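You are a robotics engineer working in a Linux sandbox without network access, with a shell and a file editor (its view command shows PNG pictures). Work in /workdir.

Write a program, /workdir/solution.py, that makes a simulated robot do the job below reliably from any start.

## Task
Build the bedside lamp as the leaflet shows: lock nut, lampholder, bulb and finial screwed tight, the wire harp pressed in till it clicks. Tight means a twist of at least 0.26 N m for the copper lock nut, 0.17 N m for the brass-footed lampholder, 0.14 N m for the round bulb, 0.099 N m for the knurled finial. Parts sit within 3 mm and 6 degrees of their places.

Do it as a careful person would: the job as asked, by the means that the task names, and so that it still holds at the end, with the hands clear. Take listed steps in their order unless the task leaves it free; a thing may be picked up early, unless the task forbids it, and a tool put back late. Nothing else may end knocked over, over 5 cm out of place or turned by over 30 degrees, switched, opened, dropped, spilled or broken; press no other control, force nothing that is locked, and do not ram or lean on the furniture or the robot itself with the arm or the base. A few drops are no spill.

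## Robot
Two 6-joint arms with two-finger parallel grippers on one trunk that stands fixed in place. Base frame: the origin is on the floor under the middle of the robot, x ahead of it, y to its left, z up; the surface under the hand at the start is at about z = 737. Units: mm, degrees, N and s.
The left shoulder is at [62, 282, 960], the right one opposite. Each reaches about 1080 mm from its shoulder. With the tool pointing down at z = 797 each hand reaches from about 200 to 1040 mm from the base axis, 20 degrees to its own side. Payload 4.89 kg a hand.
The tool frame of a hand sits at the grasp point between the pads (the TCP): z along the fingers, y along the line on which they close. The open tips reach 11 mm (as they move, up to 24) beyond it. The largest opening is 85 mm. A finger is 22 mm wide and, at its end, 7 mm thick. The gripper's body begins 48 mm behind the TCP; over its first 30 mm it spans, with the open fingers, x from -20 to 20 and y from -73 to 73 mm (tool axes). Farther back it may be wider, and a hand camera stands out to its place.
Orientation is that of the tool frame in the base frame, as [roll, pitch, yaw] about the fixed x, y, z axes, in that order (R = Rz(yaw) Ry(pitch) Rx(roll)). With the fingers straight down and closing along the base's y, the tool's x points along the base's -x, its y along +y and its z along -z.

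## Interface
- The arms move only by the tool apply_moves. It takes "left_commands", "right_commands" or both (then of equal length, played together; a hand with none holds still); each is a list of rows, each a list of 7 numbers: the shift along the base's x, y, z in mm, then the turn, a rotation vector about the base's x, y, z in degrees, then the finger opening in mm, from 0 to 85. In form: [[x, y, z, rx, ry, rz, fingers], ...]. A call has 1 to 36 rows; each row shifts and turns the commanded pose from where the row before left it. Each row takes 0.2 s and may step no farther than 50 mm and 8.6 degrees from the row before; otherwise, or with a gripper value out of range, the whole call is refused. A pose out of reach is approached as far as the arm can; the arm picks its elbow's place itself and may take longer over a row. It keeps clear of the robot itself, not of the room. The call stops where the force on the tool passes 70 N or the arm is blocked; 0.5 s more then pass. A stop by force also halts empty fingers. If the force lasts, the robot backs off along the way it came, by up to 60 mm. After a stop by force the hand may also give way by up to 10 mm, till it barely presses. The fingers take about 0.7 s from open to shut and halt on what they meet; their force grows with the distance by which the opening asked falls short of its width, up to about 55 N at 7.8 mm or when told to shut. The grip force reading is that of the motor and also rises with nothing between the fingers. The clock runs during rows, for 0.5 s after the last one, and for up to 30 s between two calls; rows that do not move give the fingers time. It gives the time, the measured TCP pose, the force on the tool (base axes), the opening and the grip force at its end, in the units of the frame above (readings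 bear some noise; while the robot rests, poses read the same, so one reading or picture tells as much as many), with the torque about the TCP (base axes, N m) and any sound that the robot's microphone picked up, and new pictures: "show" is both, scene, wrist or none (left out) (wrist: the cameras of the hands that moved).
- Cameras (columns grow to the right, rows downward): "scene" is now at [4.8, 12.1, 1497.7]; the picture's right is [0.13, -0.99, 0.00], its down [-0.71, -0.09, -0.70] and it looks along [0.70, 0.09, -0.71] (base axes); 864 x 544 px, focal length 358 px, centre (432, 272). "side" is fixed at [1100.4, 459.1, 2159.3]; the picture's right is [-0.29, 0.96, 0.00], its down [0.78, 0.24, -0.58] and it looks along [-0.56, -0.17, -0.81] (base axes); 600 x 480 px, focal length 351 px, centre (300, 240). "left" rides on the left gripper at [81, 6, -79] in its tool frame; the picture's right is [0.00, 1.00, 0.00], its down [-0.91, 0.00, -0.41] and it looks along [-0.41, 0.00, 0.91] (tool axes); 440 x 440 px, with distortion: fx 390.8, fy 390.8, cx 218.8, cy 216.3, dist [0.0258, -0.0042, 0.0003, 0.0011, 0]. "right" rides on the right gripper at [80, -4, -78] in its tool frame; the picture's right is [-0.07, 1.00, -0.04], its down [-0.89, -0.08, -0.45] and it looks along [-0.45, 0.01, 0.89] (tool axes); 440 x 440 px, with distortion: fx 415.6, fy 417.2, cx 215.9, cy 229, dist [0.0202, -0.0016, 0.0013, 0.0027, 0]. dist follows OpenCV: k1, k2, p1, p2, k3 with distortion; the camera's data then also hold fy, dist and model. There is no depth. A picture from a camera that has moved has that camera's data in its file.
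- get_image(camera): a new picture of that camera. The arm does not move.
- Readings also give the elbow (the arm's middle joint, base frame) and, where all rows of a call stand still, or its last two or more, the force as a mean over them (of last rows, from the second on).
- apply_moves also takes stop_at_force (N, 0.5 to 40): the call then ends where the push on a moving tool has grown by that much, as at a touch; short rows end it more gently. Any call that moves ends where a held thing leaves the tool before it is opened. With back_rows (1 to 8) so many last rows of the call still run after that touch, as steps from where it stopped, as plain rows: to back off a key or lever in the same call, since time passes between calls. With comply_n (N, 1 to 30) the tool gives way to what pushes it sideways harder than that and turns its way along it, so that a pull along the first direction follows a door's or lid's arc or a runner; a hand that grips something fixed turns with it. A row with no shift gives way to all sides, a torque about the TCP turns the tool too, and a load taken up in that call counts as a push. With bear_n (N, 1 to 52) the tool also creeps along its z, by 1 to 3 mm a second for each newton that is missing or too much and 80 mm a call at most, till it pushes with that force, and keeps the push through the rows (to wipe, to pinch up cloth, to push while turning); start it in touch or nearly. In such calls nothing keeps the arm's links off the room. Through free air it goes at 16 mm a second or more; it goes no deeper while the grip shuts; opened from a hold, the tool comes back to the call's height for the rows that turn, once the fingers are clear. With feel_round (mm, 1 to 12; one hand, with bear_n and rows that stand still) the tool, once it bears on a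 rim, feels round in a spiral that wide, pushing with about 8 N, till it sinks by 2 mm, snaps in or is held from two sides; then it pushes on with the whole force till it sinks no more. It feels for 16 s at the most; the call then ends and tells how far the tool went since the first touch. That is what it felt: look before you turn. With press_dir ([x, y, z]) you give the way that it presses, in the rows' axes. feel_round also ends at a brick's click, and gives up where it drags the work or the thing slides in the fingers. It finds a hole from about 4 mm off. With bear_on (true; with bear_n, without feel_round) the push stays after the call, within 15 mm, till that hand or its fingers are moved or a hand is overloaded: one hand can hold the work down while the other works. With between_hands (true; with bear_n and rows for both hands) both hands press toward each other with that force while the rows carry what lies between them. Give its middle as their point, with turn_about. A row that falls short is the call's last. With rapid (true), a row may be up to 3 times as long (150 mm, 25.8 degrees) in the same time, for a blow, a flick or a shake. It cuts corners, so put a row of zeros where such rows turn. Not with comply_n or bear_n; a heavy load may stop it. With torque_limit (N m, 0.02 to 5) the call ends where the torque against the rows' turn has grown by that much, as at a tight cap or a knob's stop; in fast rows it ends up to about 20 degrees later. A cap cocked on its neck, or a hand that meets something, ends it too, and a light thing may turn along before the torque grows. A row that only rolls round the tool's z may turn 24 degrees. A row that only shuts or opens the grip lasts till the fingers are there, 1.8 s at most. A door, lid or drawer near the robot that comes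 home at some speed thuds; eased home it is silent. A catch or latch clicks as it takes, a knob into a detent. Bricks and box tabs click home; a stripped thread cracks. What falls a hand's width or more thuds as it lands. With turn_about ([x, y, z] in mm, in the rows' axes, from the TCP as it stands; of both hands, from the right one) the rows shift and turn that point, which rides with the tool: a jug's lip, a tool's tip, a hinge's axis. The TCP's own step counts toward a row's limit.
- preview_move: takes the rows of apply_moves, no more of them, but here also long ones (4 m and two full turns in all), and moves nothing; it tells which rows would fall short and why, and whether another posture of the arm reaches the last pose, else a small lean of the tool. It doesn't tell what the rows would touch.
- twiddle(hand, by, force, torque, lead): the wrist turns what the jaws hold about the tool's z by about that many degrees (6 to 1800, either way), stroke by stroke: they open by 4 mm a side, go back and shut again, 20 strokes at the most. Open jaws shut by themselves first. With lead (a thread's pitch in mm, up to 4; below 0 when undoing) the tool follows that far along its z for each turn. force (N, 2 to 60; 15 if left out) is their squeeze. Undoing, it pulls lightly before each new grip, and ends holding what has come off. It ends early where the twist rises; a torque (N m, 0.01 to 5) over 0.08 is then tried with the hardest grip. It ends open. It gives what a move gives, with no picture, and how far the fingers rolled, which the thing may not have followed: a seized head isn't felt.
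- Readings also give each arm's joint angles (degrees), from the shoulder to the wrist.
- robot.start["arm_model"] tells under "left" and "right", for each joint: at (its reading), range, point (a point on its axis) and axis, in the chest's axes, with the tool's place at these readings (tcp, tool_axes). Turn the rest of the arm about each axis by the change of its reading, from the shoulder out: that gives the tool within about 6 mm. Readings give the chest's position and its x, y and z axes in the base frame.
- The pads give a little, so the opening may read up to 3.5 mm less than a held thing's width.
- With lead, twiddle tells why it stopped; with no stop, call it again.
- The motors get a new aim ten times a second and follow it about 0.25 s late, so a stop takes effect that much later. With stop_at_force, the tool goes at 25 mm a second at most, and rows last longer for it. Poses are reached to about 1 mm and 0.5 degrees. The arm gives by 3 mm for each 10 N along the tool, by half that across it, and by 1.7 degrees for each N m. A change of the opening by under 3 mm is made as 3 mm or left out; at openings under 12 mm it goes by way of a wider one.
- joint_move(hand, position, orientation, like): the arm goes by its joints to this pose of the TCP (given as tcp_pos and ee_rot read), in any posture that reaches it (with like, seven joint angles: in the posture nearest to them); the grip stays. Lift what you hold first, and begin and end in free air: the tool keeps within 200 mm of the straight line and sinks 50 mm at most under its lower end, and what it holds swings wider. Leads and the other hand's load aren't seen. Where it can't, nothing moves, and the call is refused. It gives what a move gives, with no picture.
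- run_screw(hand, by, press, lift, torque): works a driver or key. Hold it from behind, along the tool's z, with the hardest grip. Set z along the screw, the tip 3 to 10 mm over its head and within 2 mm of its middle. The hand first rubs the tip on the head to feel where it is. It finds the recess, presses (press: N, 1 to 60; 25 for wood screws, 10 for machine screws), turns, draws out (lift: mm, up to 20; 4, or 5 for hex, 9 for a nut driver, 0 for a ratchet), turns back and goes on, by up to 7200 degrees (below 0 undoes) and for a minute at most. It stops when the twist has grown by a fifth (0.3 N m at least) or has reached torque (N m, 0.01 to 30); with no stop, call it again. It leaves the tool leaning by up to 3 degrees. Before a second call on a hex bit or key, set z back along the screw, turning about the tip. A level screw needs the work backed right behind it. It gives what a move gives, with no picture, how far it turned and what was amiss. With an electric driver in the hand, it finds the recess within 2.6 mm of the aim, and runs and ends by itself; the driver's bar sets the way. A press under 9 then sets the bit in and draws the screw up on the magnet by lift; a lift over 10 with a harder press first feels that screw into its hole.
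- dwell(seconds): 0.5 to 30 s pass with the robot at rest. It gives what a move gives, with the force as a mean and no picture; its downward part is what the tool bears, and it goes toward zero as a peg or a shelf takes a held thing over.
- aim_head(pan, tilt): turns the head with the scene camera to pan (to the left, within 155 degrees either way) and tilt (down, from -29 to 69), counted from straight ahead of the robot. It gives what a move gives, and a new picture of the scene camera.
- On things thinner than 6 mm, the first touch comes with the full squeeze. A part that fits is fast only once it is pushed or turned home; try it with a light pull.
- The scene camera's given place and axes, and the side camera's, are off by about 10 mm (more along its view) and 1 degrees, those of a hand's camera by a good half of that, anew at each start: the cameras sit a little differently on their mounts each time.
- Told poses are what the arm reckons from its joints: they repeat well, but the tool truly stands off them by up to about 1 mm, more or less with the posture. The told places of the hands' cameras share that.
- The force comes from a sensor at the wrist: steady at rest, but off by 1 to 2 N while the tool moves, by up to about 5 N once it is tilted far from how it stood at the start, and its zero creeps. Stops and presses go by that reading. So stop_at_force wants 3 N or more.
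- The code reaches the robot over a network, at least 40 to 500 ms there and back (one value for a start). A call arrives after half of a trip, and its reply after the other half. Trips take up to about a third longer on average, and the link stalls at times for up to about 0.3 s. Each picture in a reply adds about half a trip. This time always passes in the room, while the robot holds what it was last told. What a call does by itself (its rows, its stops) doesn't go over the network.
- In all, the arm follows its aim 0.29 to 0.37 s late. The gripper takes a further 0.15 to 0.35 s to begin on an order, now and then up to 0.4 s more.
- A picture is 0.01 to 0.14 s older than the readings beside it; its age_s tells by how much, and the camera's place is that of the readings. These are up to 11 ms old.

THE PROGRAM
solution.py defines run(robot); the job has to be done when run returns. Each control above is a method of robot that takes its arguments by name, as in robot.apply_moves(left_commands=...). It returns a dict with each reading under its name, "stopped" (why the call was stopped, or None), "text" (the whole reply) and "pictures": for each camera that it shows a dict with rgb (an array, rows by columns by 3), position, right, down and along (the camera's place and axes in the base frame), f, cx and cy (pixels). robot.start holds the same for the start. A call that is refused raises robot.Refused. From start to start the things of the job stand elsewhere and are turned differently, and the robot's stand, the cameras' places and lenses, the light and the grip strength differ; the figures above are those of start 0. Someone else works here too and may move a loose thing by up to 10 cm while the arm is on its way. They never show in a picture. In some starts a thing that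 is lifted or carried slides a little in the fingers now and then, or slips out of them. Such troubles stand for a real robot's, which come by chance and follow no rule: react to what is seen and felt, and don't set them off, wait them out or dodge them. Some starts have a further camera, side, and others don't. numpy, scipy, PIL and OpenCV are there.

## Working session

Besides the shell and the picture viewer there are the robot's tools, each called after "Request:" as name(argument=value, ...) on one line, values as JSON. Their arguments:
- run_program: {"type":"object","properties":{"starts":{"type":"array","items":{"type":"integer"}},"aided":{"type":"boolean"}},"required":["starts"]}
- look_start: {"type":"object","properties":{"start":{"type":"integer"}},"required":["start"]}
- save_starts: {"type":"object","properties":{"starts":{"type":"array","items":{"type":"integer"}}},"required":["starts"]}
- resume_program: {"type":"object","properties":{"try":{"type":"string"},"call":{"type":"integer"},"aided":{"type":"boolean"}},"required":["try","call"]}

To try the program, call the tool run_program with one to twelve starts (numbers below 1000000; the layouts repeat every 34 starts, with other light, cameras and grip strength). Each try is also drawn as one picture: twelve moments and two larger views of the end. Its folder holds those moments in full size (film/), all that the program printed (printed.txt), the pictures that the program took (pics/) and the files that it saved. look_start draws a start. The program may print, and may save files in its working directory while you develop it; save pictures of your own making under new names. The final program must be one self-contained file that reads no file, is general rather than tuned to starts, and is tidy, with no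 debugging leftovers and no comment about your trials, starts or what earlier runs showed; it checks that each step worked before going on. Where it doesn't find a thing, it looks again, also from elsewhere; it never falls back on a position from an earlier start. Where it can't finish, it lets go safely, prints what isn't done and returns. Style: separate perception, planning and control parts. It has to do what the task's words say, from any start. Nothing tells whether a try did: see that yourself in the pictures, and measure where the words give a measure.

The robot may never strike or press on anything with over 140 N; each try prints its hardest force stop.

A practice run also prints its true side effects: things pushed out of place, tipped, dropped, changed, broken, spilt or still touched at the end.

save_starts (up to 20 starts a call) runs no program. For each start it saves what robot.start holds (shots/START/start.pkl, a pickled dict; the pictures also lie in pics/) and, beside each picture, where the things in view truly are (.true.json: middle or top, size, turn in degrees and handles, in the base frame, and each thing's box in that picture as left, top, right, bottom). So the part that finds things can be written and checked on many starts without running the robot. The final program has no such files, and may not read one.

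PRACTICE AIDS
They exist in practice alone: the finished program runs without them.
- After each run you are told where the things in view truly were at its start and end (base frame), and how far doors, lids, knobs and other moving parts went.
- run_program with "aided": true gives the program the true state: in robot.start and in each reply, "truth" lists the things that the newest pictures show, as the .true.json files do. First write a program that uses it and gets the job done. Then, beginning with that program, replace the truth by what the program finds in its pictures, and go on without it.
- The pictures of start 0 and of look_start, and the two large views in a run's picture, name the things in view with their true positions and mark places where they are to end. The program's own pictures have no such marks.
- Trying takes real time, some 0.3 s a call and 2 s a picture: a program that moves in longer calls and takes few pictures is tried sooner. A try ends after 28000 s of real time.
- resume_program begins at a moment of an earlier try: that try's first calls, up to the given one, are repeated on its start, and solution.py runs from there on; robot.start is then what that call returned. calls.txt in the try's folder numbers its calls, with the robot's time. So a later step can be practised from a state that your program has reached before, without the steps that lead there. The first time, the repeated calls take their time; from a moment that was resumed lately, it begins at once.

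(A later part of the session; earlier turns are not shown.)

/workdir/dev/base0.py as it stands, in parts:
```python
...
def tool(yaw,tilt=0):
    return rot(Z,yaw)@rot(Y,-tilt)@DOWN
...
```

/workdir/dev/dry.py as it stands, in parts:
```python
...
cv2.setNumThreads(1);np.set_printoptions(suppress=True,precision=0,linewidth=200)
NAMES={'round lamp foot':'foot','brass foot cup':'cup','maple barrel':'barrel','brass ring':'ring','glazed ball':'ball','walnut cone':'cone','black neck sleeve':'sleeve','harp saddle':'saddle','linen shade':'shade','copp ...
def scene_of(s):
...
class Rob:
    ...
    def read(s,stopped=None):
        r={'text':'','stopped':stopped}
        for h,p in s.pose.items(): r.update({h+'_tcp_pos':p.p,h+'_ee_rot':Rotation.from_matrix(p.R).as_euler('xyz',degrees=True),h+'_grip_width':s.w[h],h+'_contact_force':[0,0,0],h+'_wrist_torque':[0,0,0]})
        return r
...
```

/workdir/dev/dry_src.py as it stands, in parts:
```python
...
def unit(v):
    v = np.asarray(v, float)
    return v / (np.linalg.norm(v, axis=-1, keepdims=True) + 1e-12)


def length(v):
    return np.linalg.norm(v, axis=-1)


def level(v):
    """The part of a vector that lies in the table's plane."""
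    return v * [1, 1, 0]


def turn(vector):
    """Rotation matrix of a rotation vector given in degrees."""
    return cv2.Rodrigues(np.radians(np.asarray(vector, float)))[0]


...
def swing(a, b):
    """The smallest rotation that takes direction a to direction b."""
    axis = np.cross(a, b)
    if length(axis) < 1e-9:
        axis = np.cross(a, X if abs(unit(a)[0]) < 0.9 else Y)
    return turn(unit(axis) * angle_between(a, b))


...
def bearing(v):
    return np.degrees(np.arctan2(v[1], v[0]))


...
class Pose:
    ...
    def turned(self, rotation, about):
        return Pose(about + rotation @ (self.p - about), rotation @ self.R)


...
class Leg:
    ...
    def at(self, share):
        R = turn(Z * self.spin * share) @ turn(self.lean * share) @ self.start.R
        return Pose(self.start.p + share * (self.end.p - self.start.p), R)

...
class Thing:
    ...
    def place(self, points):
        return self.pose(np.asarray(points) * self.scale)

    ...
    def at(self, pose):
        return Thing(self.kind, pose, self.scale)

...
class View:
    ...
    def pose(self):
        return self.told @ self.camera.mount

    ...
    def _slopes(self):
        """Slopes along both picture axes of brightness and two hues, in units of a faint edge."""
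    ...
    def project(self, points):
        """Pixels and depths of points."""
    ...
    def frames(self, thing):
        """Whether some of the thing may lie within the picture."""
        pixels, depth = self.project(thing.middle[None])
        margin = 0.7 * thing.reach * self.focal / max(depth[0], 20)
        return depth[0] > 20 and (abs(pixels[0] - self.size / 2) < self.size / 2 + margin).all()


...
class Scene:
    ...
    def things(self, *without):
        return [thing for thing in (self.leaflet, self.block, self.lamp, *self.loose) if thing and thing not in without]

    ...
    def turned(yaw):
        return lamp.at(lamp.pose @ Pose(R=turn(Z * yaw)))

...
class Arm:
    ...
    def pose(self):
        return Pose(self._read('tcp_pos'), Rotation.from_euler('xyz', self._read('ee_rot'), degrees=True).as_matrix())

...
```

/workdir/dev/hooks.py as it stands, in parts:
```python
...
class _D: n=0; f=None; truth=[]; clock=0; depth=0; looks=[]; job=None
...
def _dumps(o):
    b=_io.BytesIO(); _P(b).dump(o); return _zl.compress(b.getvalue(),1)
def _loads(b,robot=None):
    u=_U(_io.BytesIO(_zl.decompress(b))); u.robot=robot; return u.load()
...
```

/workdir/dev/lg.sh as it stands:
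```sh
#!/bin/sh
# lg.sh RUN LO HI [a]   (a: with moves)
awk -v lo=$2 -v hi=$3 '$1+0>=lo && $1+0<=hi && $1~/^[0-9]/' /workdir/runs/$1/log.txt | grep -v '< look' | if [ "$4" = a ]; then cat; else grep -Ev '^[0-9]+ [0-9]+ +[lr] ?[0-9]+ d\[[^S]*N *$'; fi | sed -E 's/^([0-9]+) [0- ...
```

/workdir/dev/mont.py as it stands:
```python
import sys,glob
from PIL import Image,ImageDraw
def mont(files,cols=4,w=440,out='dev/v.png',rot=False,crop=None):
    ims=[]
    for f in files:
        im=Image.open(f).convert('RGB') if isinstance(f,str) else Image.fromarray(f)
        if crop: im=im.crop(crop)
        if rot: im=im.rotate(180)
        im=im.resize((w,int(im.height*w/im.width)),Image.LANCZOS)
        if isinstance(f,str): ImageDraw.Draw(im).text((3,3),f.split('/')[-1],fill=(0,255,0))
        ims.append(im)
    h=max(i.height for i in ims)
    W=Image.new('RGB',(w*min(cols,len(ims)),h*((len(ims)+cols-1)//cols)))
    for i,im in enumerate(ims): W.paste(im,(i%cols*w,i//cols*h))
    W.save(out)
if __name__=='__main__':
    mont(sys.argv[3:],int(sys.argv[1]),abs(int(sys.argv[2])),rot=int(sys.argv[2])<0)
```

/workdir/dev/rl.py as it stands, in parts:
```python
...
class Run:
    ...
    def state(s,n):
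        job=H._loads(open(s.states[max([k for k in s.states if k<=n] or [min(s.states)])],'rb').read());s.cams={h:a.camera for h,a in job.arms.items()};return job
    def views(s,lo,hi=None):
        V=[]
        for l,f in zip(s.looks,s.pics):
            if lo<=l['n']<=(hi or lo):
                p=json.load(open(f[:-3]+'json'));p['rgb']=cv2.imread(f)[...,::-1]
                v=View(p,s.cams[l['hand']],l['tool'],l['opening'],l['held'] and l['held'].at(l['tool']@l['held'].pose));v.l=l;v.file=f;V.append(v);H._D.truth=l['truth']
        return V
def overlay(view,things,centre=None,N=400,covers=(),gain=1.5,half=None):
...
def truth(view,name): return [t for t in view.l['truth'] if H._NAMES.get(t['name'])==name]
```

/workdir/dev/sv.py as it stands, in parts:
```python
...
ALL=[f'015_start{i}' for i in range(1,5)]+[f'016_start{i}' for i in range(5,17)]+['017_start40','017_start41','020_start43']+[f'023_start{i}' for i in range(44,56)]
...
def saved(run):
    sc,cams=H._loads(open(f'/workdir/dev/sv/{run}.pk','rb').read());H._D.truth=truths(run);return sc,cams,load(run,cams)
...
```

```bash
cd /workdir && grep "sleeve" runs/025_start53/log.txt | head -12 | cut -c1-170; echo; n=$(ls runs/025_start54/state*bulb* | head -1 | grep -o 'state[0-9]*' | tr -d 'state' | sed 's/^0*//'); grep " bulb" runs/025_start54/log.txt | head -6 | cut -c1-170; W=170 dev/lg.sh 025_start54 $n 2000 | grep -v "< look\|> sweep\|plan_part" | cut -c1-170 | head -64
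```

```text
38 53 < find sleeve 0.27 sleeve mid[756.5 316 754.3] tilt0.0 dir0 ERR[0.5 -1 0.3] Ttilt0 Tyaw35.0 (1.5s)
38 53 < find sleeve 0.27 sleeve mid[756.5 316 754.3] tilt0.0 dir0 ERR[0.5 -1 0.3] Ttilt0 Tyaw35.0 (1.7s)
38 53 > confirm ['bulb', 'sleeve']
52 111 < find sleeve 0.21 sleeve mid[755.8 316 754.1] tilt0.0 dir0 ERR[-0.2 -1 0.1] Ttilt0 Tyaw35.0 (0.6s)
90 167 < find sleeve 0.11 sleeve mid[630.4 392 757.3] tilt89.9 dir-91 ERR[-125.6 75 3.3] Ttilt0 Tyaw35.0 (3.0s)
90 167 < find sleeve 0.11 sleeve mid[630.4 392 757.3] tilt89.9 dir-91 ERR[-125.6 75 3.3] Ttilt0 Tyaw35.0 (2.4s)
95 183 < find sleeve 0.05 sleeve mid[625.9 -240.8 757.3] tilt90.0 dir-91 ERR[-130.1 -557.8 3.3] Ttilt0 Tyaw35.0 (0.3s)
95 183 < find sleeve 0.05 sleeve mid[625.9 -240.8 757.3] tilt90.0 dir-91 ERR[-130.1 -557.8 3.3] Ttilt0 Tyaw35.0 (0.3s)
99 189 < find sleeve 0.05 sleeve mid[1135 -421.3 757.3] tilt90.0 dir92 ERR[379 -738.3 3.3] Ttilt0 Tyaw35.0 (0.3s)
99 189 < find sleeve 0.05 sleeve mid[1135 -421.3 757.3] tilt90.0 dir92 ERR[379 -738.3 3.3] Ttilt0 Tyaw35.0 (0.3s)
103 195 < find sleeve 0.00 None (0.0s)
103 195 < find sleeve 0.00 None (0.0s)

38 57 < find bulb 0.54 bulb mid[895.6 -91.3 762] tilt70.0 dir103 ERR[-0.4 2.7 1] Ttilt70 Tyaw-115.0 (7.9s)
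45 102 < find bulb 0.51 bulb mid[903.9 -77.6 760.3] tilt65.0 dir-165 ERR[7.9 16.4 -0.7] Ttilt70 Tyaw-115.0 (2.0s)
 bulb mid[903.9 -77.6 760.3] tilt65.0 dir-165 ERR[7.9 16.4 -0.7] Ttilt70 Tyaw-115.0 (52.6s)
483 1020 > build =========== bulb
483 1020 < plan_part left bulb tool [884.9 -82.5 773.8] ax[39.2 10.2 -40.5] yaw-165.4 lean20 cost8 held[-16.3 0 56.4] goal None (0.8s)
483 1020 > take left bulb tool [884.9 -82.5 773.8] ax[39.2 10.2 -40.5] yaw-165.4 lean20 cost8 held[-16.3 0 56.4]
483 < find_on_lamp 0.46 over seat -0.0 lampholder mid[760.7 145.1 947.5] tilt0.1 dir30 ERR[-0.3 0.1 0.5] Ttilt0 Tyaw101.0
483 > build =========== bulb
483 > take left bulb tool [884.9 -82.5 773.8] ax[39.2 10.2 -40.5] yaw-165.4 lean20 cost8 held[-16.3 0 56.4]
486 < track bulb backing 0.63 hue 0.65 moved[0.2 -1.1 0.6] turned[0 0 0]
486 < sight_resting bulb mid[904.1 -78.6 760.9] tilt65.0 dir-165 ERR[8.1 15.4 -0.1] Ttilt70 Tyaw-115.0
488 l14 d[0 0 -44.4 0 0 0] g55.9 stop4 -> [885.2 -83.5 783.2] F[1.2 0.3 2.1] Tz-0.02 w56.9 0.5N STOP:row 10 (left touch
489 !!SNAG in take the hand met something above the bulb
489 > build =========== bulb
489 > take left bulb tool [883.8 -83.9 772.9] ax[45.4 11.8 -32.9] yaw14.6 lean10 cost10 held[8.3 0 58.6]
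492 < track bulb backing 0.54 hue 0.80 moved[0.5 -0.5 0] turned[0.1 0 -1.8]
492 < sight_resting bulb mid[904.7 -79.5 760.9] tilt65.0 dir-167 ERR[8.7 14.5 -0.1] Ttilt70 Tyaw-115.0
494 l15 d[0 0 -45 0 0 0] g55.9 stop4 -> [884.7 -84 781.9] F[0.9 0.6 1.7] Tz-0.05 w56.9 0.1N STOP:row 11 (left touch
495 !!SNAG in take the hand met something above the bulb
536 < track shade backing 0.72 hue 0.89 moved[-0.1 0.1 0.2] turned[0 0 -0.2]
536 < sight_resting shade mid[934.4 324.4 793.3] tilt0.0 dir105 ERR[0.4 0.4 1.3] Ttilt0 Tyaw105.0
536 < track harp backing 0.68 hue 0.84 moved[0.2 0.1 -0.2] turned[0 -0 0]
536 < sight_resting harp mid[944.1 -73.9 816.6] tilt1.5 dir-88 ERR[-0.9 1.1 1.6] Ttilt1 Tyaw-88.0
536 < track finial backing 0.48 hue 0.90 moved[0.1 0.1 -0.1] turned[-0.2 0 0.5]
536 < sight_resting finial mid[870.8 -222.9 752.6] tilt99.6 dir-98 ERR[-0.2 1.1 0.6] Ttilt100 Tyaw-9.0
536 < track bulb backing 0.71 hue 0.85 moved[-0.4 1.2 -0.1] turned[-0 -0.1 -3.7]
536 < sight_resting bulb mid[904.4 -79 760.9] tilt65.1 dir-171 ERR[8.4 15 -0.1] Ttilt70 Tyaw-115.0
536 > build =========== bulb
536 > take right bulb tool [888.9 -81.5 778] ax[19.3 3.1 -53.8] yaw-170.9 lean45 cost7 held[-33.8 0 46.3]
540 < track bulb backing 0.77 hue 0.86 moved[-0.5 0 -0.1] turned[0 0 0]
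540 < sight_resting bulb mid[903.9 -79 760.8] tilt65.1 dir-171 ERR[7.9 15 -0.2] Ttilt70 Tyaw-115.0
542 r15 d[0 0 -45.1 0 0 0] g55.9 stop4 -> [888.7 -81.3 780.7] F[-0.1 0.5 1.6] Tz-0.06 w55.9 0.2N STOP:row 15 (right touch
543 !!SNAG in take the hand met something above the bulb
543 > build =========== bulb
543 > take right bulb tool [885.7 -80.1 776] ax[32.7 -3.4 -46.9] yaw-5.9 lean32 cost18 held[22.7 -11.2 52.5]
546 < track bulb backing 0.59 hue 0.68 moved[0.9 -0.4 -0.1] turned[-0 -0 -3.3]
546 < sight_resting bulb mid[904.9 -80.1 760.7] tilt65.1 dir-174 ERR[8.9 13.9 -0.3] Ttilt70 Tyaw-115.0
550 > put_on 
555 < track bulb backing 0.40 hue 0.23 moved[-0.6 -0.1 2.5] turned[2.2 -24.2 8]
555 < sight_load bulb mid[741.3 182.9 1027.4] tilt21.5 dir-145 ERR[9.3 -7.1 -7.6] Ttilt73 Tyaw-167.0
555 < track foot backing 0.52 hue 0.66 moved[-0.9 1.3 -0.7] turned[0 0 0]
555 < locate_lamp 0.52 moved[-0.9 1.3 -0.7] foot mid[759.9 146.2 855.6] tilt0.0 dir30 ERR[-1.1 1.2 16.6] Ttilt0 Tyaw176.0
559 < track bulb backing 0.42 hue 0.75 moved[-0.1 0.1 -0.1] turned[-0.6 -1.7 -0.1]
559 < sight_load bulb mid[747 193.4 1027.7] tilt1.8 dir30 ERR[-3 -10.6 -8.3] Ttilt71 Tyaw135.0
559 < track foot backing 0.66 hue 0.70 moved[0.1 -0.1 0.3] turned[0 0 0]
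559 < locate_lamp 0.66 moved[0.1 -0.1 0.3] foot mid[759.9 146.1 855.9] tilt0.0 dir30 ERR[-1.1 1.1 16.9] Ttilt0 Tyaw176.0
560 > enter [759.9 146.1 968.3] ax[0 0 57.3] yaw30.0
562 < enter at [0.3 0.3 -5.2]
564 < lower over -2.4
565 r 1 d[0 0 0 0 0 0] g55.9 -> [757.3 144 1016.9] F[0.2 -0.6 0.3] Tz0.02 w55.9 0.1N heard: thud
566 r 7 d[0 0 45 0 0 0] g55.9 -> [757.4 144 1061.3] F[0.7 0.3 -0.4] Tz-0.02 w55.9 0.0N heard: crash
567 < find_on_lamp None
567 > check_lamp 
574 < track foot backing 0.51 hue 0.73 moved[0.9 -1 0.2] turned[0 0 0]
574 < locate_lamp 0.51 moved[0.9 -1 0.2] foot mid[760.8 145.1 856] tilt0.0 dir30 ERR[-0.2 0.1 17] Ttilt0 Tyaw176.0
574 < turn_to_saddle 30.0 -> 27.6 true [28.0]
574 < find_on_lamp None
574 !!SNAG in put_on the bulb does not sit in its place
574 > build =========== bulb
582 < find bulb 0.03 bulb mid[978.5 -185.2 761.9] tilt70.0 dir-38 ERR[9776.5 -2459.2 60751.9] Ttilt81 Tyaw-23.0
582 < find bulb 0.03 bulb mid[978.5 -185.2 761.9] tilt70.0 dir-38 ERR[9776.5 -2459.2 60751.9] Ttilt81 Tyaw-23.0
619 < find bulb 0.07 bulb mid[679.2 -209.7 763.2] tilt70.0 dir56 ERR[9477.2 -2483.7 60753.2] Ttilt81 Tyaw-23.0 (6.0s)
619 < find bulb 0.07 bulb mid[679.2 -209.7 763.2] tilt70.0 dir56 ERR[9477.2 -2483.7 60753.2] Ttilt81 Tyaw-23.0 (5.8s)
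624 < find bulb 0.04 bulb mid[705.2 -207.2 762.4] tilt70.0 dir-73 ERR[9503.2 -2481.2 60752.4] Ttilt81 Tyaw-23.0
624 < find bulb 0.04 bulb mid[705.2 -207.2 762.4] tilt70.0 dir-73 ERR[9503.2 -2481.2 60752.4] Ttilt81 Tyaw-23.0
628 < find bulb 0.05 bulb mid[911.2 -197.7 766.7] tilt88.0 dir-117 ERR[9709.2 -2471.7 60756.7] Ttilt81 Tyaw-23.0
628 < find bulb 0.05 bulb mid[911.2 -197.7 766.7] tilt88.0 dir-117 ERR[9709.2 -2471.7 60756.7] Ttilt81 Tyaw-23.0
632 < find bulb 0.00 None
632 < find bulb 0.00 None
636 < find bulb 0.05 bulb mid[682.2 -211.2 763.1] tilt70.0 dir50 ERR[9480.2 -2485.2 60753.1] Ttilt81 Tyaw-23.0
```

```bash
cd /workdir && sed -n '/^def hues/,/^def harp_in/p' src/20_perception.py && cat > /tmp/a.py <<'E'
from rl import *
ims=[]
R=Run('025_start54');job=R.state(483);sc=job.scene;b=[t for t in sc.loose if t.kind.name=='bulb'][0]
for v in R.views(39,45)+R.views(486,487)+R.views(546,547):
    ims.append(overlay(v,[b],centre=b.handle,half=60,N=300))
for v in R.views(551,559)[1::2]:
    ims.append(overlay(v,[],centre=v.tool.p-Z*15,half=50,N=300))
R=Run('025_start53');job=R.state(3000)
V=R.views(46,52)
for v in V:
    ims.append(overlay(v,[],centre=[756,317,754],half=25,N=300))
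mont(ims,5,300)
E
dev/py /tmp/a.py
```

```text
def hues(colour):
    """Log colours as log(red/green), log(blue/green) and log brightness."""
    return colour @ np.array([[1, 0, 0.33], [-1, -1, 0.5], [0, 1, 0.17]], 'f')


def balance(camera, views):
    """Takes the commonest near-neutral colour in the views, the mat's, for the camera's grey."""
    colours = np.vstack([cv2.blur(view.colour, (5, 5))[::6, ::6][view.clear[::6, ::6] > 0] for view in views])
    tints = hues(colours)[:, :2]
    near = cdist(tints[::len(tints) // 200], tints) < 0.04
    votes = near.sum(1) * np.exp(-(length(tints[::len(tints) // 200]) / 0.4) ** 2)
    camera.grey = np.median(colours[near[votes.argmax()]], axis=0)


def agreement(seen, paints):
    """How well hues agree with materials, from 0 to 1. Gloss and shade change a tint's strength most."""
    wanted = np.array(list(MATERIALS.values()), 'f')[paints]
    off = seen - wanted
    strength = length(wanted[..., :2])
    paler = (off[..., :2] * wanted[..., :2]).sum(-1) / strength
    other = (off[..., :2] ** 2).sum(-1) - paler ** 2
    distance = paler ** 2 / (0.045 ** 2 + (0.3 * strength) ** 2) + other / (0.03 + 0.05 * strength) ** 2
    return np.exp(-(distance + (off[..., 2] / 0.45) ** 2) / 16)


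def resting_axes(kind, tilts):
    """The orientations to try for a kind that rests at these tilts."""
    for tilt in tilts:
        period = (kind.period or 1) if tilt in (0, 180) else 360
        step = np.clip(450 / kind.shape.reach, 6, 30) * (2 if kind.rolls else 1)
        for yaw in np.arange(0, period, step):
            yield turn(Z * yaw) @ turn(X * tilt)


def evenly(weights, count):
    """Indices of so many samples, spread by their weights."""
    return np.searchsorted(np.cumsum(weights), (np.arange(count) + 0.5) / count * weights.sum())


class Scanner:
    """Slides the look that a resting thing would have over one view, tile by tile, at half size."""

    TILE, PAD, DIRECTIONS = 44, 110, 12
    FULL = 127  # the value in its maps that stands for a perfect match

    def __init__(self, view):
        self.view = view
        su, sv = view.slopes
        tensor = np.dstack([(su * su - sv * sv).sum(2), (2 * su * sv).sum(2), (su * su + sv * sv).sum(2) + 1])
        tensor = cv2.GaussianBlur(tensor, (0, 0), 1.0)[::2, ::2]
        clear = view.clear[::2, ::2]
        angles = np.arange(self.DIRECTIONS) * 2 * np.pi / self.DIRECTIONS
        maps = [np.maximum((tensor[..., 0] * np.cos(a) + tensor[..., 1] * np.sin(a)) / tensor[..., 2], -0.6)
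                for a in angles]
        maps += [agreement(view.tones[::2, ::2], paint) for paint in range(len(MATERIALS))]
        padded = np.zeros((len(maps), *np.add(clear.shape, 2 * self.PAD)), np.int8)
        self.maps = padded[:, self.PAD:-self.PAD, self.PAD:-self.PAD]
        self.maps[:] = np.round(np.array(maps, 'f') * clear * self.FULL)
        self.windows = np.lib.stride_tricks.sliding_window_view(padded, (self.TILE,) * 2, (1, 2))

    def blank(self, thing):
        """Leaves out what a known thing accounts for."""
        pixels = self.view.project(thing.points)[0]
        u, v = (pixels[self.view.shows(pixels)] / 2).round().astype(int).T
        taken = np.zeros(self.maps.shape[1:], np.uint8)
        taken[v, u] = 1
        self.maps[:self.DIRECTIONS] *= cv2.erode(cv2.dilate(taken, np.ones((5, 5))), np.ones((3, 3))) == 0

    def tiles(self, kind):
        """Corners of the tiles that hold both edges and the kind's main colour."""
        paint = np.bincount(kind.shape.spots[:, 6].astype(int)).argmax()
        busy = cv2.dilate(cv2.blur(self.maps[:self.DIRECTIONS].max(0) / self.FULL, (7, 7)), np.ones((5, 5)))
        hope = cv2.blur(self.maps[self.DIRECTIONS + paint] / self.FULL, (5, 5)) * busy
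        return [np.array([u, v]) for v in range(0, hope.shape[0], self.TILE) for u in range(0, hope.shape[1], self.TILE)
                if hope[v:v + self.TILE, u:u + self.TILE].max() > 0.17]

    def guesses(self, kind, scene, tilts):
        """The best match, with its merit, in each tile that shows a wanted part of the table."""
        found = []
        things = [Thing(kind, Pose(R=R), scene.scale).resting(Z * scene.table) for R in resting_axes(kind, tilts)]
        height = things[0].place(kind.shape.spots[:, :3])[:, 2].mean()
        for corner in self.tiles(kind):
            spot = self.view.on_level(2 * corner + self.TILE, height)[0]
            if scene.may_hold_parts(spot, 70):
                matches = [self.match(thing.at(thing.pose.shifted(level(spot)))) for thing in things]
                found.append(max(matches, key=first))
        return [(merit, thing) for merit, thing in found if merit > 0.02 and scene.may_hold_parts(thing.middle)]

    def match(self, thing):
        view = self.view
        edges = facing_edges(thing, view)
        sight = unit(thing.pose.inverse(view.pose.p))
        edges = edges[evenly(length(edges[:, 3:6] - np.outer(edges[:, 3:6] @ sight, sight)), 64)]
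        points, areas, paints = facing_skin(thing, view)
        chosen = evenly(areas, 20)
        ends = thing.place(np.vstack([edges[:, :3], edges[:, :3] + edges[:, 3:6]]))
        pixels = view.project(np.vstack([ends, points[chosen]]))[0]
        along = pixels[64:128] - pixels[:64]
        angles = np.arctan2(-along[:, 0], along[:, 1])
        layers = np.round(angles / np.pi * self.DIRECTIONS).astype(int) % self.DIRECTIONS
        lengthwise = np.cos(2 * angles - np.angle(np.exp(2j * angles).sum()))
        lengthwise = lengthwise > np.clip(0, *np.percentile(lengthwise, [15, 85]))
        corners = np.round(pixels / 2).astype(int) - self.TILE // 2 + self.PAD
        u, v = np.clip(corners, 0, min(self.windows.shape[1:3]) - 1).T
        lines = self.windows[layers, v[:64], u[:64]]
        colours = self.windows[self.DIRECTIONS + paints[chosen], v[128:], u[128:]]
        merit = np.minimum(lines[lengthwise].mean(0), lines[~lengthwise].mean(0)) * colours.mean(0) / self.FULL ** 2
        slide = 2 * (np.array(np.unravel_index(merit.argmax(), merit.shape))[::-1] - self.TILE // 2)
        anchor = np.median(ends, axis=0)
        shift = view.on_level(view.project(anchor[None])[0] + slide, anchor[2])[0] - anchor
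        return merit.max(), thing.at(thing.pose.shifted(shift))


def resting_freedom(thing):
    """The ways in which a thing that rests on the table can be placed."""
    tilt = (20 if thing.kind.rolls else 1.5) if thing.lying else 0
    return Freedom((6, 6, 4 if tilt > 5 else 0.5), (tilt, tilt, 15 if thing.lying or thing.kind.period else 0),
                   pivot=thing.handle if thing.kind.rolls else None)


def best_roll(sight, thing, table):
    """A sphere turned about its centre till its cap or bore lies where the pictures show one."""
    views = sorted(sight.of(thing), key=lambda pair: -Outline(thing, *pair).weights.sum())[:6]
    sight = Sight([view for view, _ in views], sight.others)

    def merit(guess):
        return sight.backing(guess) + 0.7 * sight.glitter(guess) + 0.02 * (abs(guess.tilt - thing.kind.rests[0]) < 3)

    def rolled(yaw, tilt):
        return thing.at(thing.pose.turned(swing(thing.pose.axis, turn(Z * yaw) @ turn(Y * tilt) @ Z), thing.handle))

    guesses = [rolled(yaw, tilt) for tilt in thing.kind.rolls
               for yaw in np.arange(0, 360, 10 / max(np.sin(np.radians(tilt)), 0.01))]
    best = max([guess for guess in guesses if guess.pose.p[2] > table - 3] or [thing], key=merit)
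    return max((rolled(bearing(best.pose.axis) + yaw, best.tilt + tilt)
                for yaw in range(-6, 7, 3) for tilt in (0, -5, 5)), key=merit)


class Search:
    """Looks through some views for things that rest on the table, beside those already known."""

    def __init__(self, views, known):
        self.sight = Sight(views)
        self.scanners = [Scanner(view) for view in views if view.pose.axis[2] < -0.7]
        for thing in known:
            self.claim(thing)

    def claim(self, thing):
        self.sight.others.append(thing)
        for scanner in self.scanners:
            scanner.blank(thing)

    def find(self, kind, scene, tilts, freedom=None, hints=()):
        """The likeliest thing of this kind in the views, with its score; (0, None) if there is none."""
        guesses = [guess for scanner in self.scanners for guess in scanner.guesses(kind, scene, tilts)]
        taken = {*self.sight.others, *scene.loose, *(thing for thing in scene.mistaken if thing.kind is kind)}

        def free(thing):
            return not any(overlap(thing, other) for other in taken)

        guesses = [guess for guess in guesses if free(guess[1])]
        score, found = 0, None
        for rank, starts in enumerate([hints, *itertools.islice(gather(guesses, 20 if freedom else 7), 9)]):
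            if rank > 3 and score > SURE:
                break
            for start in starts:
                thing = self.sight.fit(start, freedom or resting_freedom(start), (9, 5, 2.5, 1.5)[not freedom:])
                score, found = max((score, found), (self.sight.score(thing), thing), key=first)
        if found and kind.rolls and any(tilts):
            found = best_roll(self.sight, found, scene.table)
        return score, found


def gather(guesses, within):
    """Groups of unlike guesses for one place, the place with the most votes first."""
    guesses = sorted(guesses, key=first, reverse=True)
    while guesses:
        votes = np.array([merit for merit, _ in guesses]) ** 2
        centres = np.array([thing.handle if thing.kind.rolls else thing.middle for _, thing in guesses])
        apart = cdist(centres, centres)
        gaps = apart[((apart < within) @ votes + votes).argmax()]
        starts = []
        for (_, thing), gap in zip(guesses, gaps):
            if gap < within and all(length(thing.pose.p - other.pose.p) > 2.5 or not np.allclose(thing.pose.R, other.pose.R)
                                    for other in starts):
                starts.append(thing)
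        yield starts[:4]
        guesses = [guess for guess, gap in zip(guesses, gaps) if gap > within + 3]


def harp_in(block, sight):
```

View /workdir/dev/v.png

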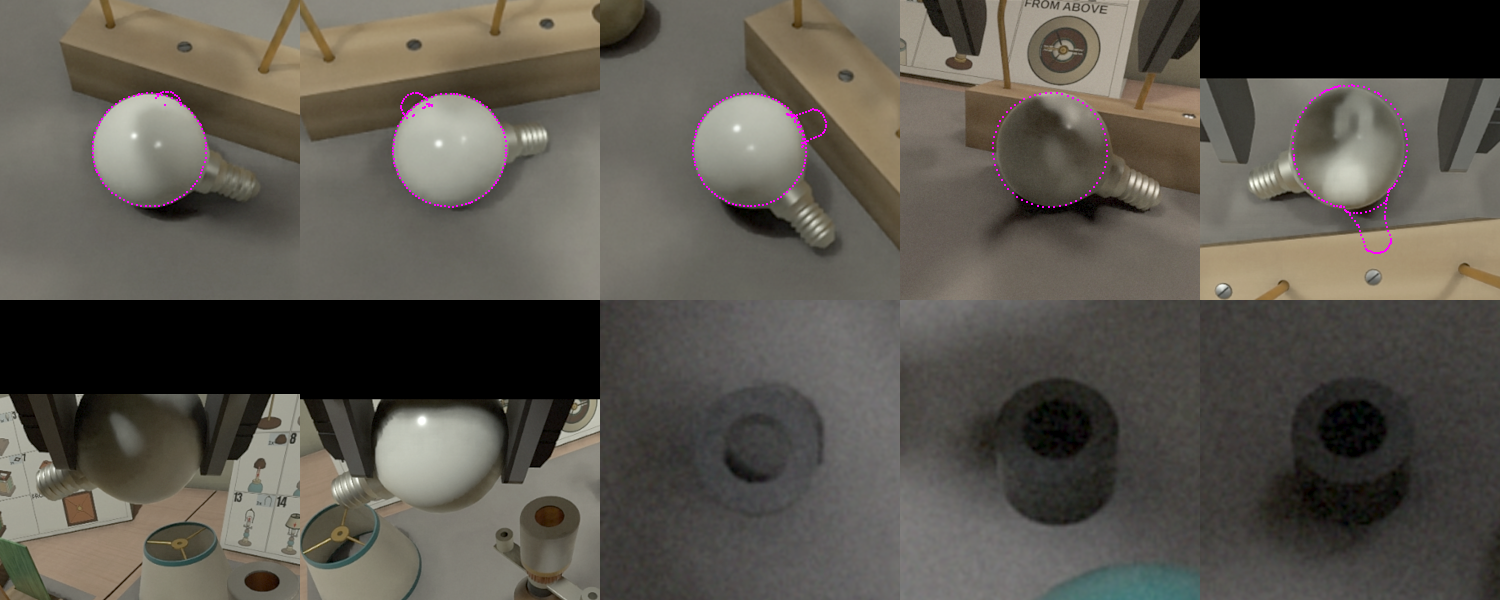

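```bash
cd /workdir && ls dev/*.py | tr '\n' ' '; ls runs | tr '\n' ' '; cat dev/sv.py; n=$(ls runs/025_start49/state*bulb* | head -1 | grep -o 'state[0-9]*' | tr -d 'state' | sed 's/^0*//');  W=170 dev/lg.sh 025_start49 $n $((n+75)) | grep -v "< look\|> sweep\|plan_part\|track foot" | cut -c1-170 | head -40
```

```text
dev/ba0.py dev/base0.py dev/build.py dev/built.py dev/d1.py dev/d2.py dev/data.py dev/dry.py dev/dry_src.py dev/ed.py dev/exp_survey.py dev/hooked.py dev/hooks.py dev/lay.py dev/lg.py dev/mem.py dev/mont.py dev/ortho.py dev/pr.py dev/rl.py dev/sv.py dev/sv2.py dev/sv3.py dev/t1.py dev/t10.py dev/t11.py dev/t2.py dev/t3.py dev/t4.py dev/t5.py dev/t6.py dev/t7.py dev/t8.py dev/t9.py dev/tab.py dev/tune.py 002_start1 004_start0 005_start0 006_start0 007_start0 008_start0 009_start0 010_start0 011_start0 012_start0 013_start0 014_start0 015_start1 015_start2 015_start3 015_start4 016_start10 016_start11 016_start12 016_start13 016_start14 016_start15 016_start16 016_start5 016_start6 016_start7 016_start8 016_start9 017_start40 017_start41 018_start40 018_start41 019_start41 020_start40 020_start41 020_start43 021_start43 022_start43 023_start44 023_start45 023_start46 023_start47 023_start48 023_start49 023_start50 023_start51 023_start52 023_start53 023_start54 023_start55 025_start45 025_start47 025_start48 025_start49 025_start50 025_start51 025_start52 025_start53 025_start54 """survey benchmark: sv.py run... -> dev/sv/RUN.pk (job) ; helpers load(run), truths(start)"""
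from rl import *
import pickle
ALL=[f'015_start{i}' for i in range(1,5)]+[f'016_start{i}' for i in range(5,17)]+['017_start40','017_start41','020_start43']+[f'023_start{i}' for i in range(44,56)]
def campose(p): return Pose(np.array(p['position'],float),Rotation.from_matrix(np.c_[p['right'],p['down'],p['along']]).as_matrix())
def start_of(run): return int(run.split('start')[1])
def load(run,cams,n=18):
    S=pickle.load(open(f'/workdir/shots/{start_of(run)}/start.pkl','rb'));V=[]
    M={h:Pose(np.array(S[h+'_tcp_pos'],float),Rotation.from_euler('xyz',S[h+'_ee_rot'],degrees=True).as_matrix()).inverse@campose(S['pictures'][h]) for h in SIDES}
    for f in sorted((f for f in glob.glob(f'/workdir/runs/{run}/pics/*t.png') if '/000_' not in f),key=lambda f:int(f.split('/')[-1].split('_')[0]))[:n]:
        p=json.load(open(f[:-3]+'json'));p['rgb']=cv2.imread(f)[...,::-1];h=f.split('_')[-1][:-4]
        V.append(View(p,cams[h],campose(p)@M[h].inverse,85))
    return V
def truths(run):
    T={}
    for f in glob.glob(f'/workdir/shots/{start_of(run)}/pics/*.true.json'):
        for t in json.load(open(f))['things']:
            if t['name'] in H._NAMES: T[t['name'],tuple(t['centre'])]=t
    return list(T.values())
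class Rob:
    def __init__(s,run): s.start=pickle.load(open(f'/workdir/shots/{start_of(run)}/start.pkl','rb'));s.start.pop('pictures')
def survey(run):
    job=Job(Rob(run));cams={h:a.camera for h,a in job.arms.items()};V=load(run,cams);H._D.truth=truths(run)
    job.sweep=lambda:V;D=[];job.confirm=D.extend;job.restock=lambda:None
    t=time.process_time();job.survey();sc=job.scene
    bad=[]
    for th in sc.things(sc.leaflet,sc.block):
        c=[length(th.middle-t['centre']) for t in H._D.truth if H._NAMES[t['name']]==th.kind.name]
        if c and min(c)>4: bad.append(f'{th.kind.name}:{min(c or [-1]):.0f}')
    print(run,f'{time.process_time()-t:.0f}s doubtful',[t.kind.name for t in D if t.kind.name!='bulb'],'missing',[k.name for k in job.missing()],'bad',bad,flush=True)
    os.makedirs('/workdir/dev/sv',exist_ok=True);open(f'/workdir/dev/sv/{run}.pk','wb').write(H._dumps((sc,cams)))
def saved(run):
    sc,cams=H._loads(open(f'/workdir/dev/sv/{run}.pk','rb').read());H._D.truth=truths(run);return sc,cams,load(run,cams)
def safe(run):
    try: survey(run)
    except Exception as e: print(run,'FAILED',repr(e),flush=True)
if __name__=='__main__':
    import multiprocessing as mp
    with mp.Pool(2) as p: p.map(safe,sys.argv[1:] or ALL,1)
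495 < find_on_lamp 0.72 over seat 0.1 lampholder mid[730.9 -75.1 936.8] tilt0.2 dir15 ERR[-0.1 -0.1 -1.2] Ttilt0 Tyaw-82.0
495 > build =========== bulb
495 > take right bulb tool [831.1 -191.8 763.6] ax[36.1 -7.4 -43.9] yaw168.3 lean34 cost18 held[-15.8 -21.8 51.8]
498 < track bulb backing 0.59 hue 0.43 moved[-0 0 -0.2] turned[0 0 1.7]
498 < sight_resting bulb mid[847.5 -200.7 748.8] tilt65.0 dir140 ERR[20.5 -4.7 -1.2] Ttilt70 Tyaw-127.0
502 > put_on 
506 < track bulb backing 0.48 hue 0.72 moved[-1 -0.3 0.3] turned[-1.5 0.3 -0.5]
506 < sight_load bulb mid[753 -30.8 1018.1] tilt1.8 dir-74 ERR[8 9.2 -16.9] Ttilt110 Tyaw-36.0
506 < locate_lamp 0.51 moved[-0.3 0.1 0.2] foot mid[730.6 -75.1 845] tilt0.0 dir15 ERR[-0.4 -0.1 17] Ttilt0 Tyaw-91.0
507 > enter [730.6 -75.1 958.3] ax[0 0 57.3] yaw-74.7
509 < enter at [-0.2 0.4 -4.6]
511 < lower over -3.0
512 r 1 d[0 0 0 0 0 0] g56.3 -> [734.6 -79.1 1002.9] F[2.1 0.8 -1.1] Tz0.09 w56.5 0.0N heard: thud, thud
514 < find_on_lamp None
514 > check_lamp 
521 < locate_lamp 0.52 moved[0.1 -0.1 0] foot mid[730.6 -75.2 845.1] tilt0.0 dir15 ERR[-0.4 -0.2 17.1] Ttilt0 Tyaw-91.0
521 < turn_to_saddle 15.3 -> 9.8 true [-170.0]
521 < find_on_lamp None
521 !!SNAG in put_on the bulb does not sit in its place
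521 > build =========== bulb
527 < find bulb 0.06 bulb mid[924.9 -163.1 750.5] tilt70.0 dir-54 ERR[238.9 -176.1 -0.5] Ttilt69 Tyaw119.0
527 < find bulb 0.06 bulb mid[924.9 -163.1 750.5] tilt70.0 dir-54 ERR[238.9 -176.1 -0.5] Ttilt69 Tyaw119.0
567 < find bulb 0.44 bulb mid[686.1 11.6 749.6] tilt65.0 dir-153 ERR[0.1 -1.4 -1.4] Ttilt69 Tyaw119.0 (7.9s)
567 > confirm ['bulb']
```

```bash
cd /workdir && cat > dev/bd.py <<'E'
"""bulb dataset: builds dev/bd.pk = list of (tag, views(raw), others, bulb(true roll), table)"""
from sv import *
def true_roll(b,c):
    d=unit(level(b.handle-np.array(c['centre'],float)));ax=turn(Z*bearing(d))@turn(Y*c['tilt'])@Z
    return b.at(b.pose.turned(swing(b.pose.axis,ax),b.handle))
def raw(v): 
    w=copy.copy(v);w.__dict__={k:x for k,x in v.__dict__.items() if k not in('slopes','tones','glitter','l','ribs')};return w
def cook(v):
    w=copy.copy(v);w.slopes=w._slopes();return w
def sets(run):
    out=[]
    if os.path.exists(f'/workdir/runs/{run}/looks.pk') and glob.glob(f'/workdir/runs/{run}/state00*'):
        R=Run(run);job=R.state(0);sc=job.scene;n0=min(R.states)
        V=R.views(1,n0);b=[t for t in sc.loose if t.kind.name=='bulb']
        if not b: return []
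        b=b[0];T=[t for v in V for t in truth(v,'bulb')];tb=true_roll(b,T[0]);O=sc.things(b)
        out.append((run+' survey',[raw(v) for v in V[:18] if v.frames(tb)],O,tb,sc.table))
        C=[v for v in V[18:] if length(v.pose.p-tb.middle)<260 and length(v.project(tb.middle[None])[0][0]-[220,200])<70][:3]
        if C: out.append((run+' close',[raw(v) for v in C],O,tb,sc.table))
    elif os.path.exists(f'/workdir/dev/sv/{run}.pk'):
        sc,cams,V=saved(run);b=[t for t in sc.loose if t.kind.name=='bulb'];T=[t for t in H._D.truth if t['name']=='round bulb']
        if b and T: tb=true_roll(b[0],T[0]);out.append((run+' survey',[raw(v) for v in V if v.frames(tb)],sc.things(b[0]),tb,sc.table))
    return out
def data():
    for f in sorted(glob.glob('/workdir/dev/bd/*.pk')):
        for tag,V,O,b,table in H._loads(open(f,'rb').read()): yield tag,[cook(v) for v in V],O,b,table
if __name__=='__main__':
    os.makedirs('/workdir/dev/bd',exist_ok=True)
    for run in ALL+[f'025_start{i}' for i in (45,47,48,49,50,51,52,54)]:
        try: s=sets(run)
        except Exception as e: print(run,repr(e));continue
        if s: open(f'/workdir/dev/bd/{run}.pk','wb').write(H._dumps(s))
        print([(t.replace('_start','/'),len(V),round(b.tilt)) for t,V,O,b,_ in s],end=' ')
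E
dev/py dev/bd.py && cat > /tmp/a.py <<'E'
from bd import *
ims=[]
for tag,V,O,b,table in data():
    if 'close' in tag:
        for v in V[:3]:
            im=overlay(v,[],centre=b.place(Z*20),half=34,N=200,gain=1.2);cv2.putText(im,tag[:11].replace('_start','/'),(2,12),0,.45,(0,255,0));ims.append(im)
mont(ims,9,200)
E
dev/py /tmp/a.py
```

```text
[('015/1 survey', 12, 70)] [('015/2 survey', 10, 70)] [('015/3 survey', 7, 70)] [('015/4 survey', 4, 70)] [('016/5 survey', 8, 70)] [('016/6 survey', 6, 70)] [('016/7 survey', 11, 70)] [('016/8 survey', 13, 70)] [('016/9 survey', 5, 69)] [('016/10 survey', 13, 70)] [('016/11 survey', 4, 107)] [('016/12 survey', 10, 107)] [('016/13 survey', 5, 70)] [('016/14 survey', 10, 50)] [('016/15 survey', 9, 70)] [('016/16 survey', 6, 69)] [('017/40 survey', 8, 70)] [('017/41 survey', 10, 70)] [('020/43 survey', 4, 70), ('020/43 close', 3, 70)] [('023/44 survey', 14, 70), ('023/44 close', 3, 70)] [('023/45 survey', 3, 70)] [('023/46 survey', 10, 70), ('023/46 close', 3, 70)] [('023/47 survey', 4, 70)] [('023/48 survey', 11, 49)] [('023/49 survey', 6, 70)] [('023/50 survey', 8, 70)] [('023/51 survey', 4, 70)] [('023/52 survey', 12, 70)] [('023/53 survey', 3, 70), ('023/53 close', 3, 70)] [('023/54 survey', 14, 70)] [('023/55 survey', 6, 70)] [('025/45 survey', 3, 70), ('025/45 close', 3, 70)] [('025/47 survey', 4, 70), ('025/47 close', 3, 70)] [('025/48 survey', 11, 49), ('025/48 close', 3, 49)] [('025/49 survey', 6, 70), ('025/49 close', 3, 70)] [('025/50 survey', 8, 70), ('025/50 close', 3, 70)] [('025/51 survey', 4, 70)] [('025/52 survey', 12, 70), ('025/52 close', 3, 70)] [('025/54 survey', 14, 70), ('025/54 close', 3, 70)] 
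```

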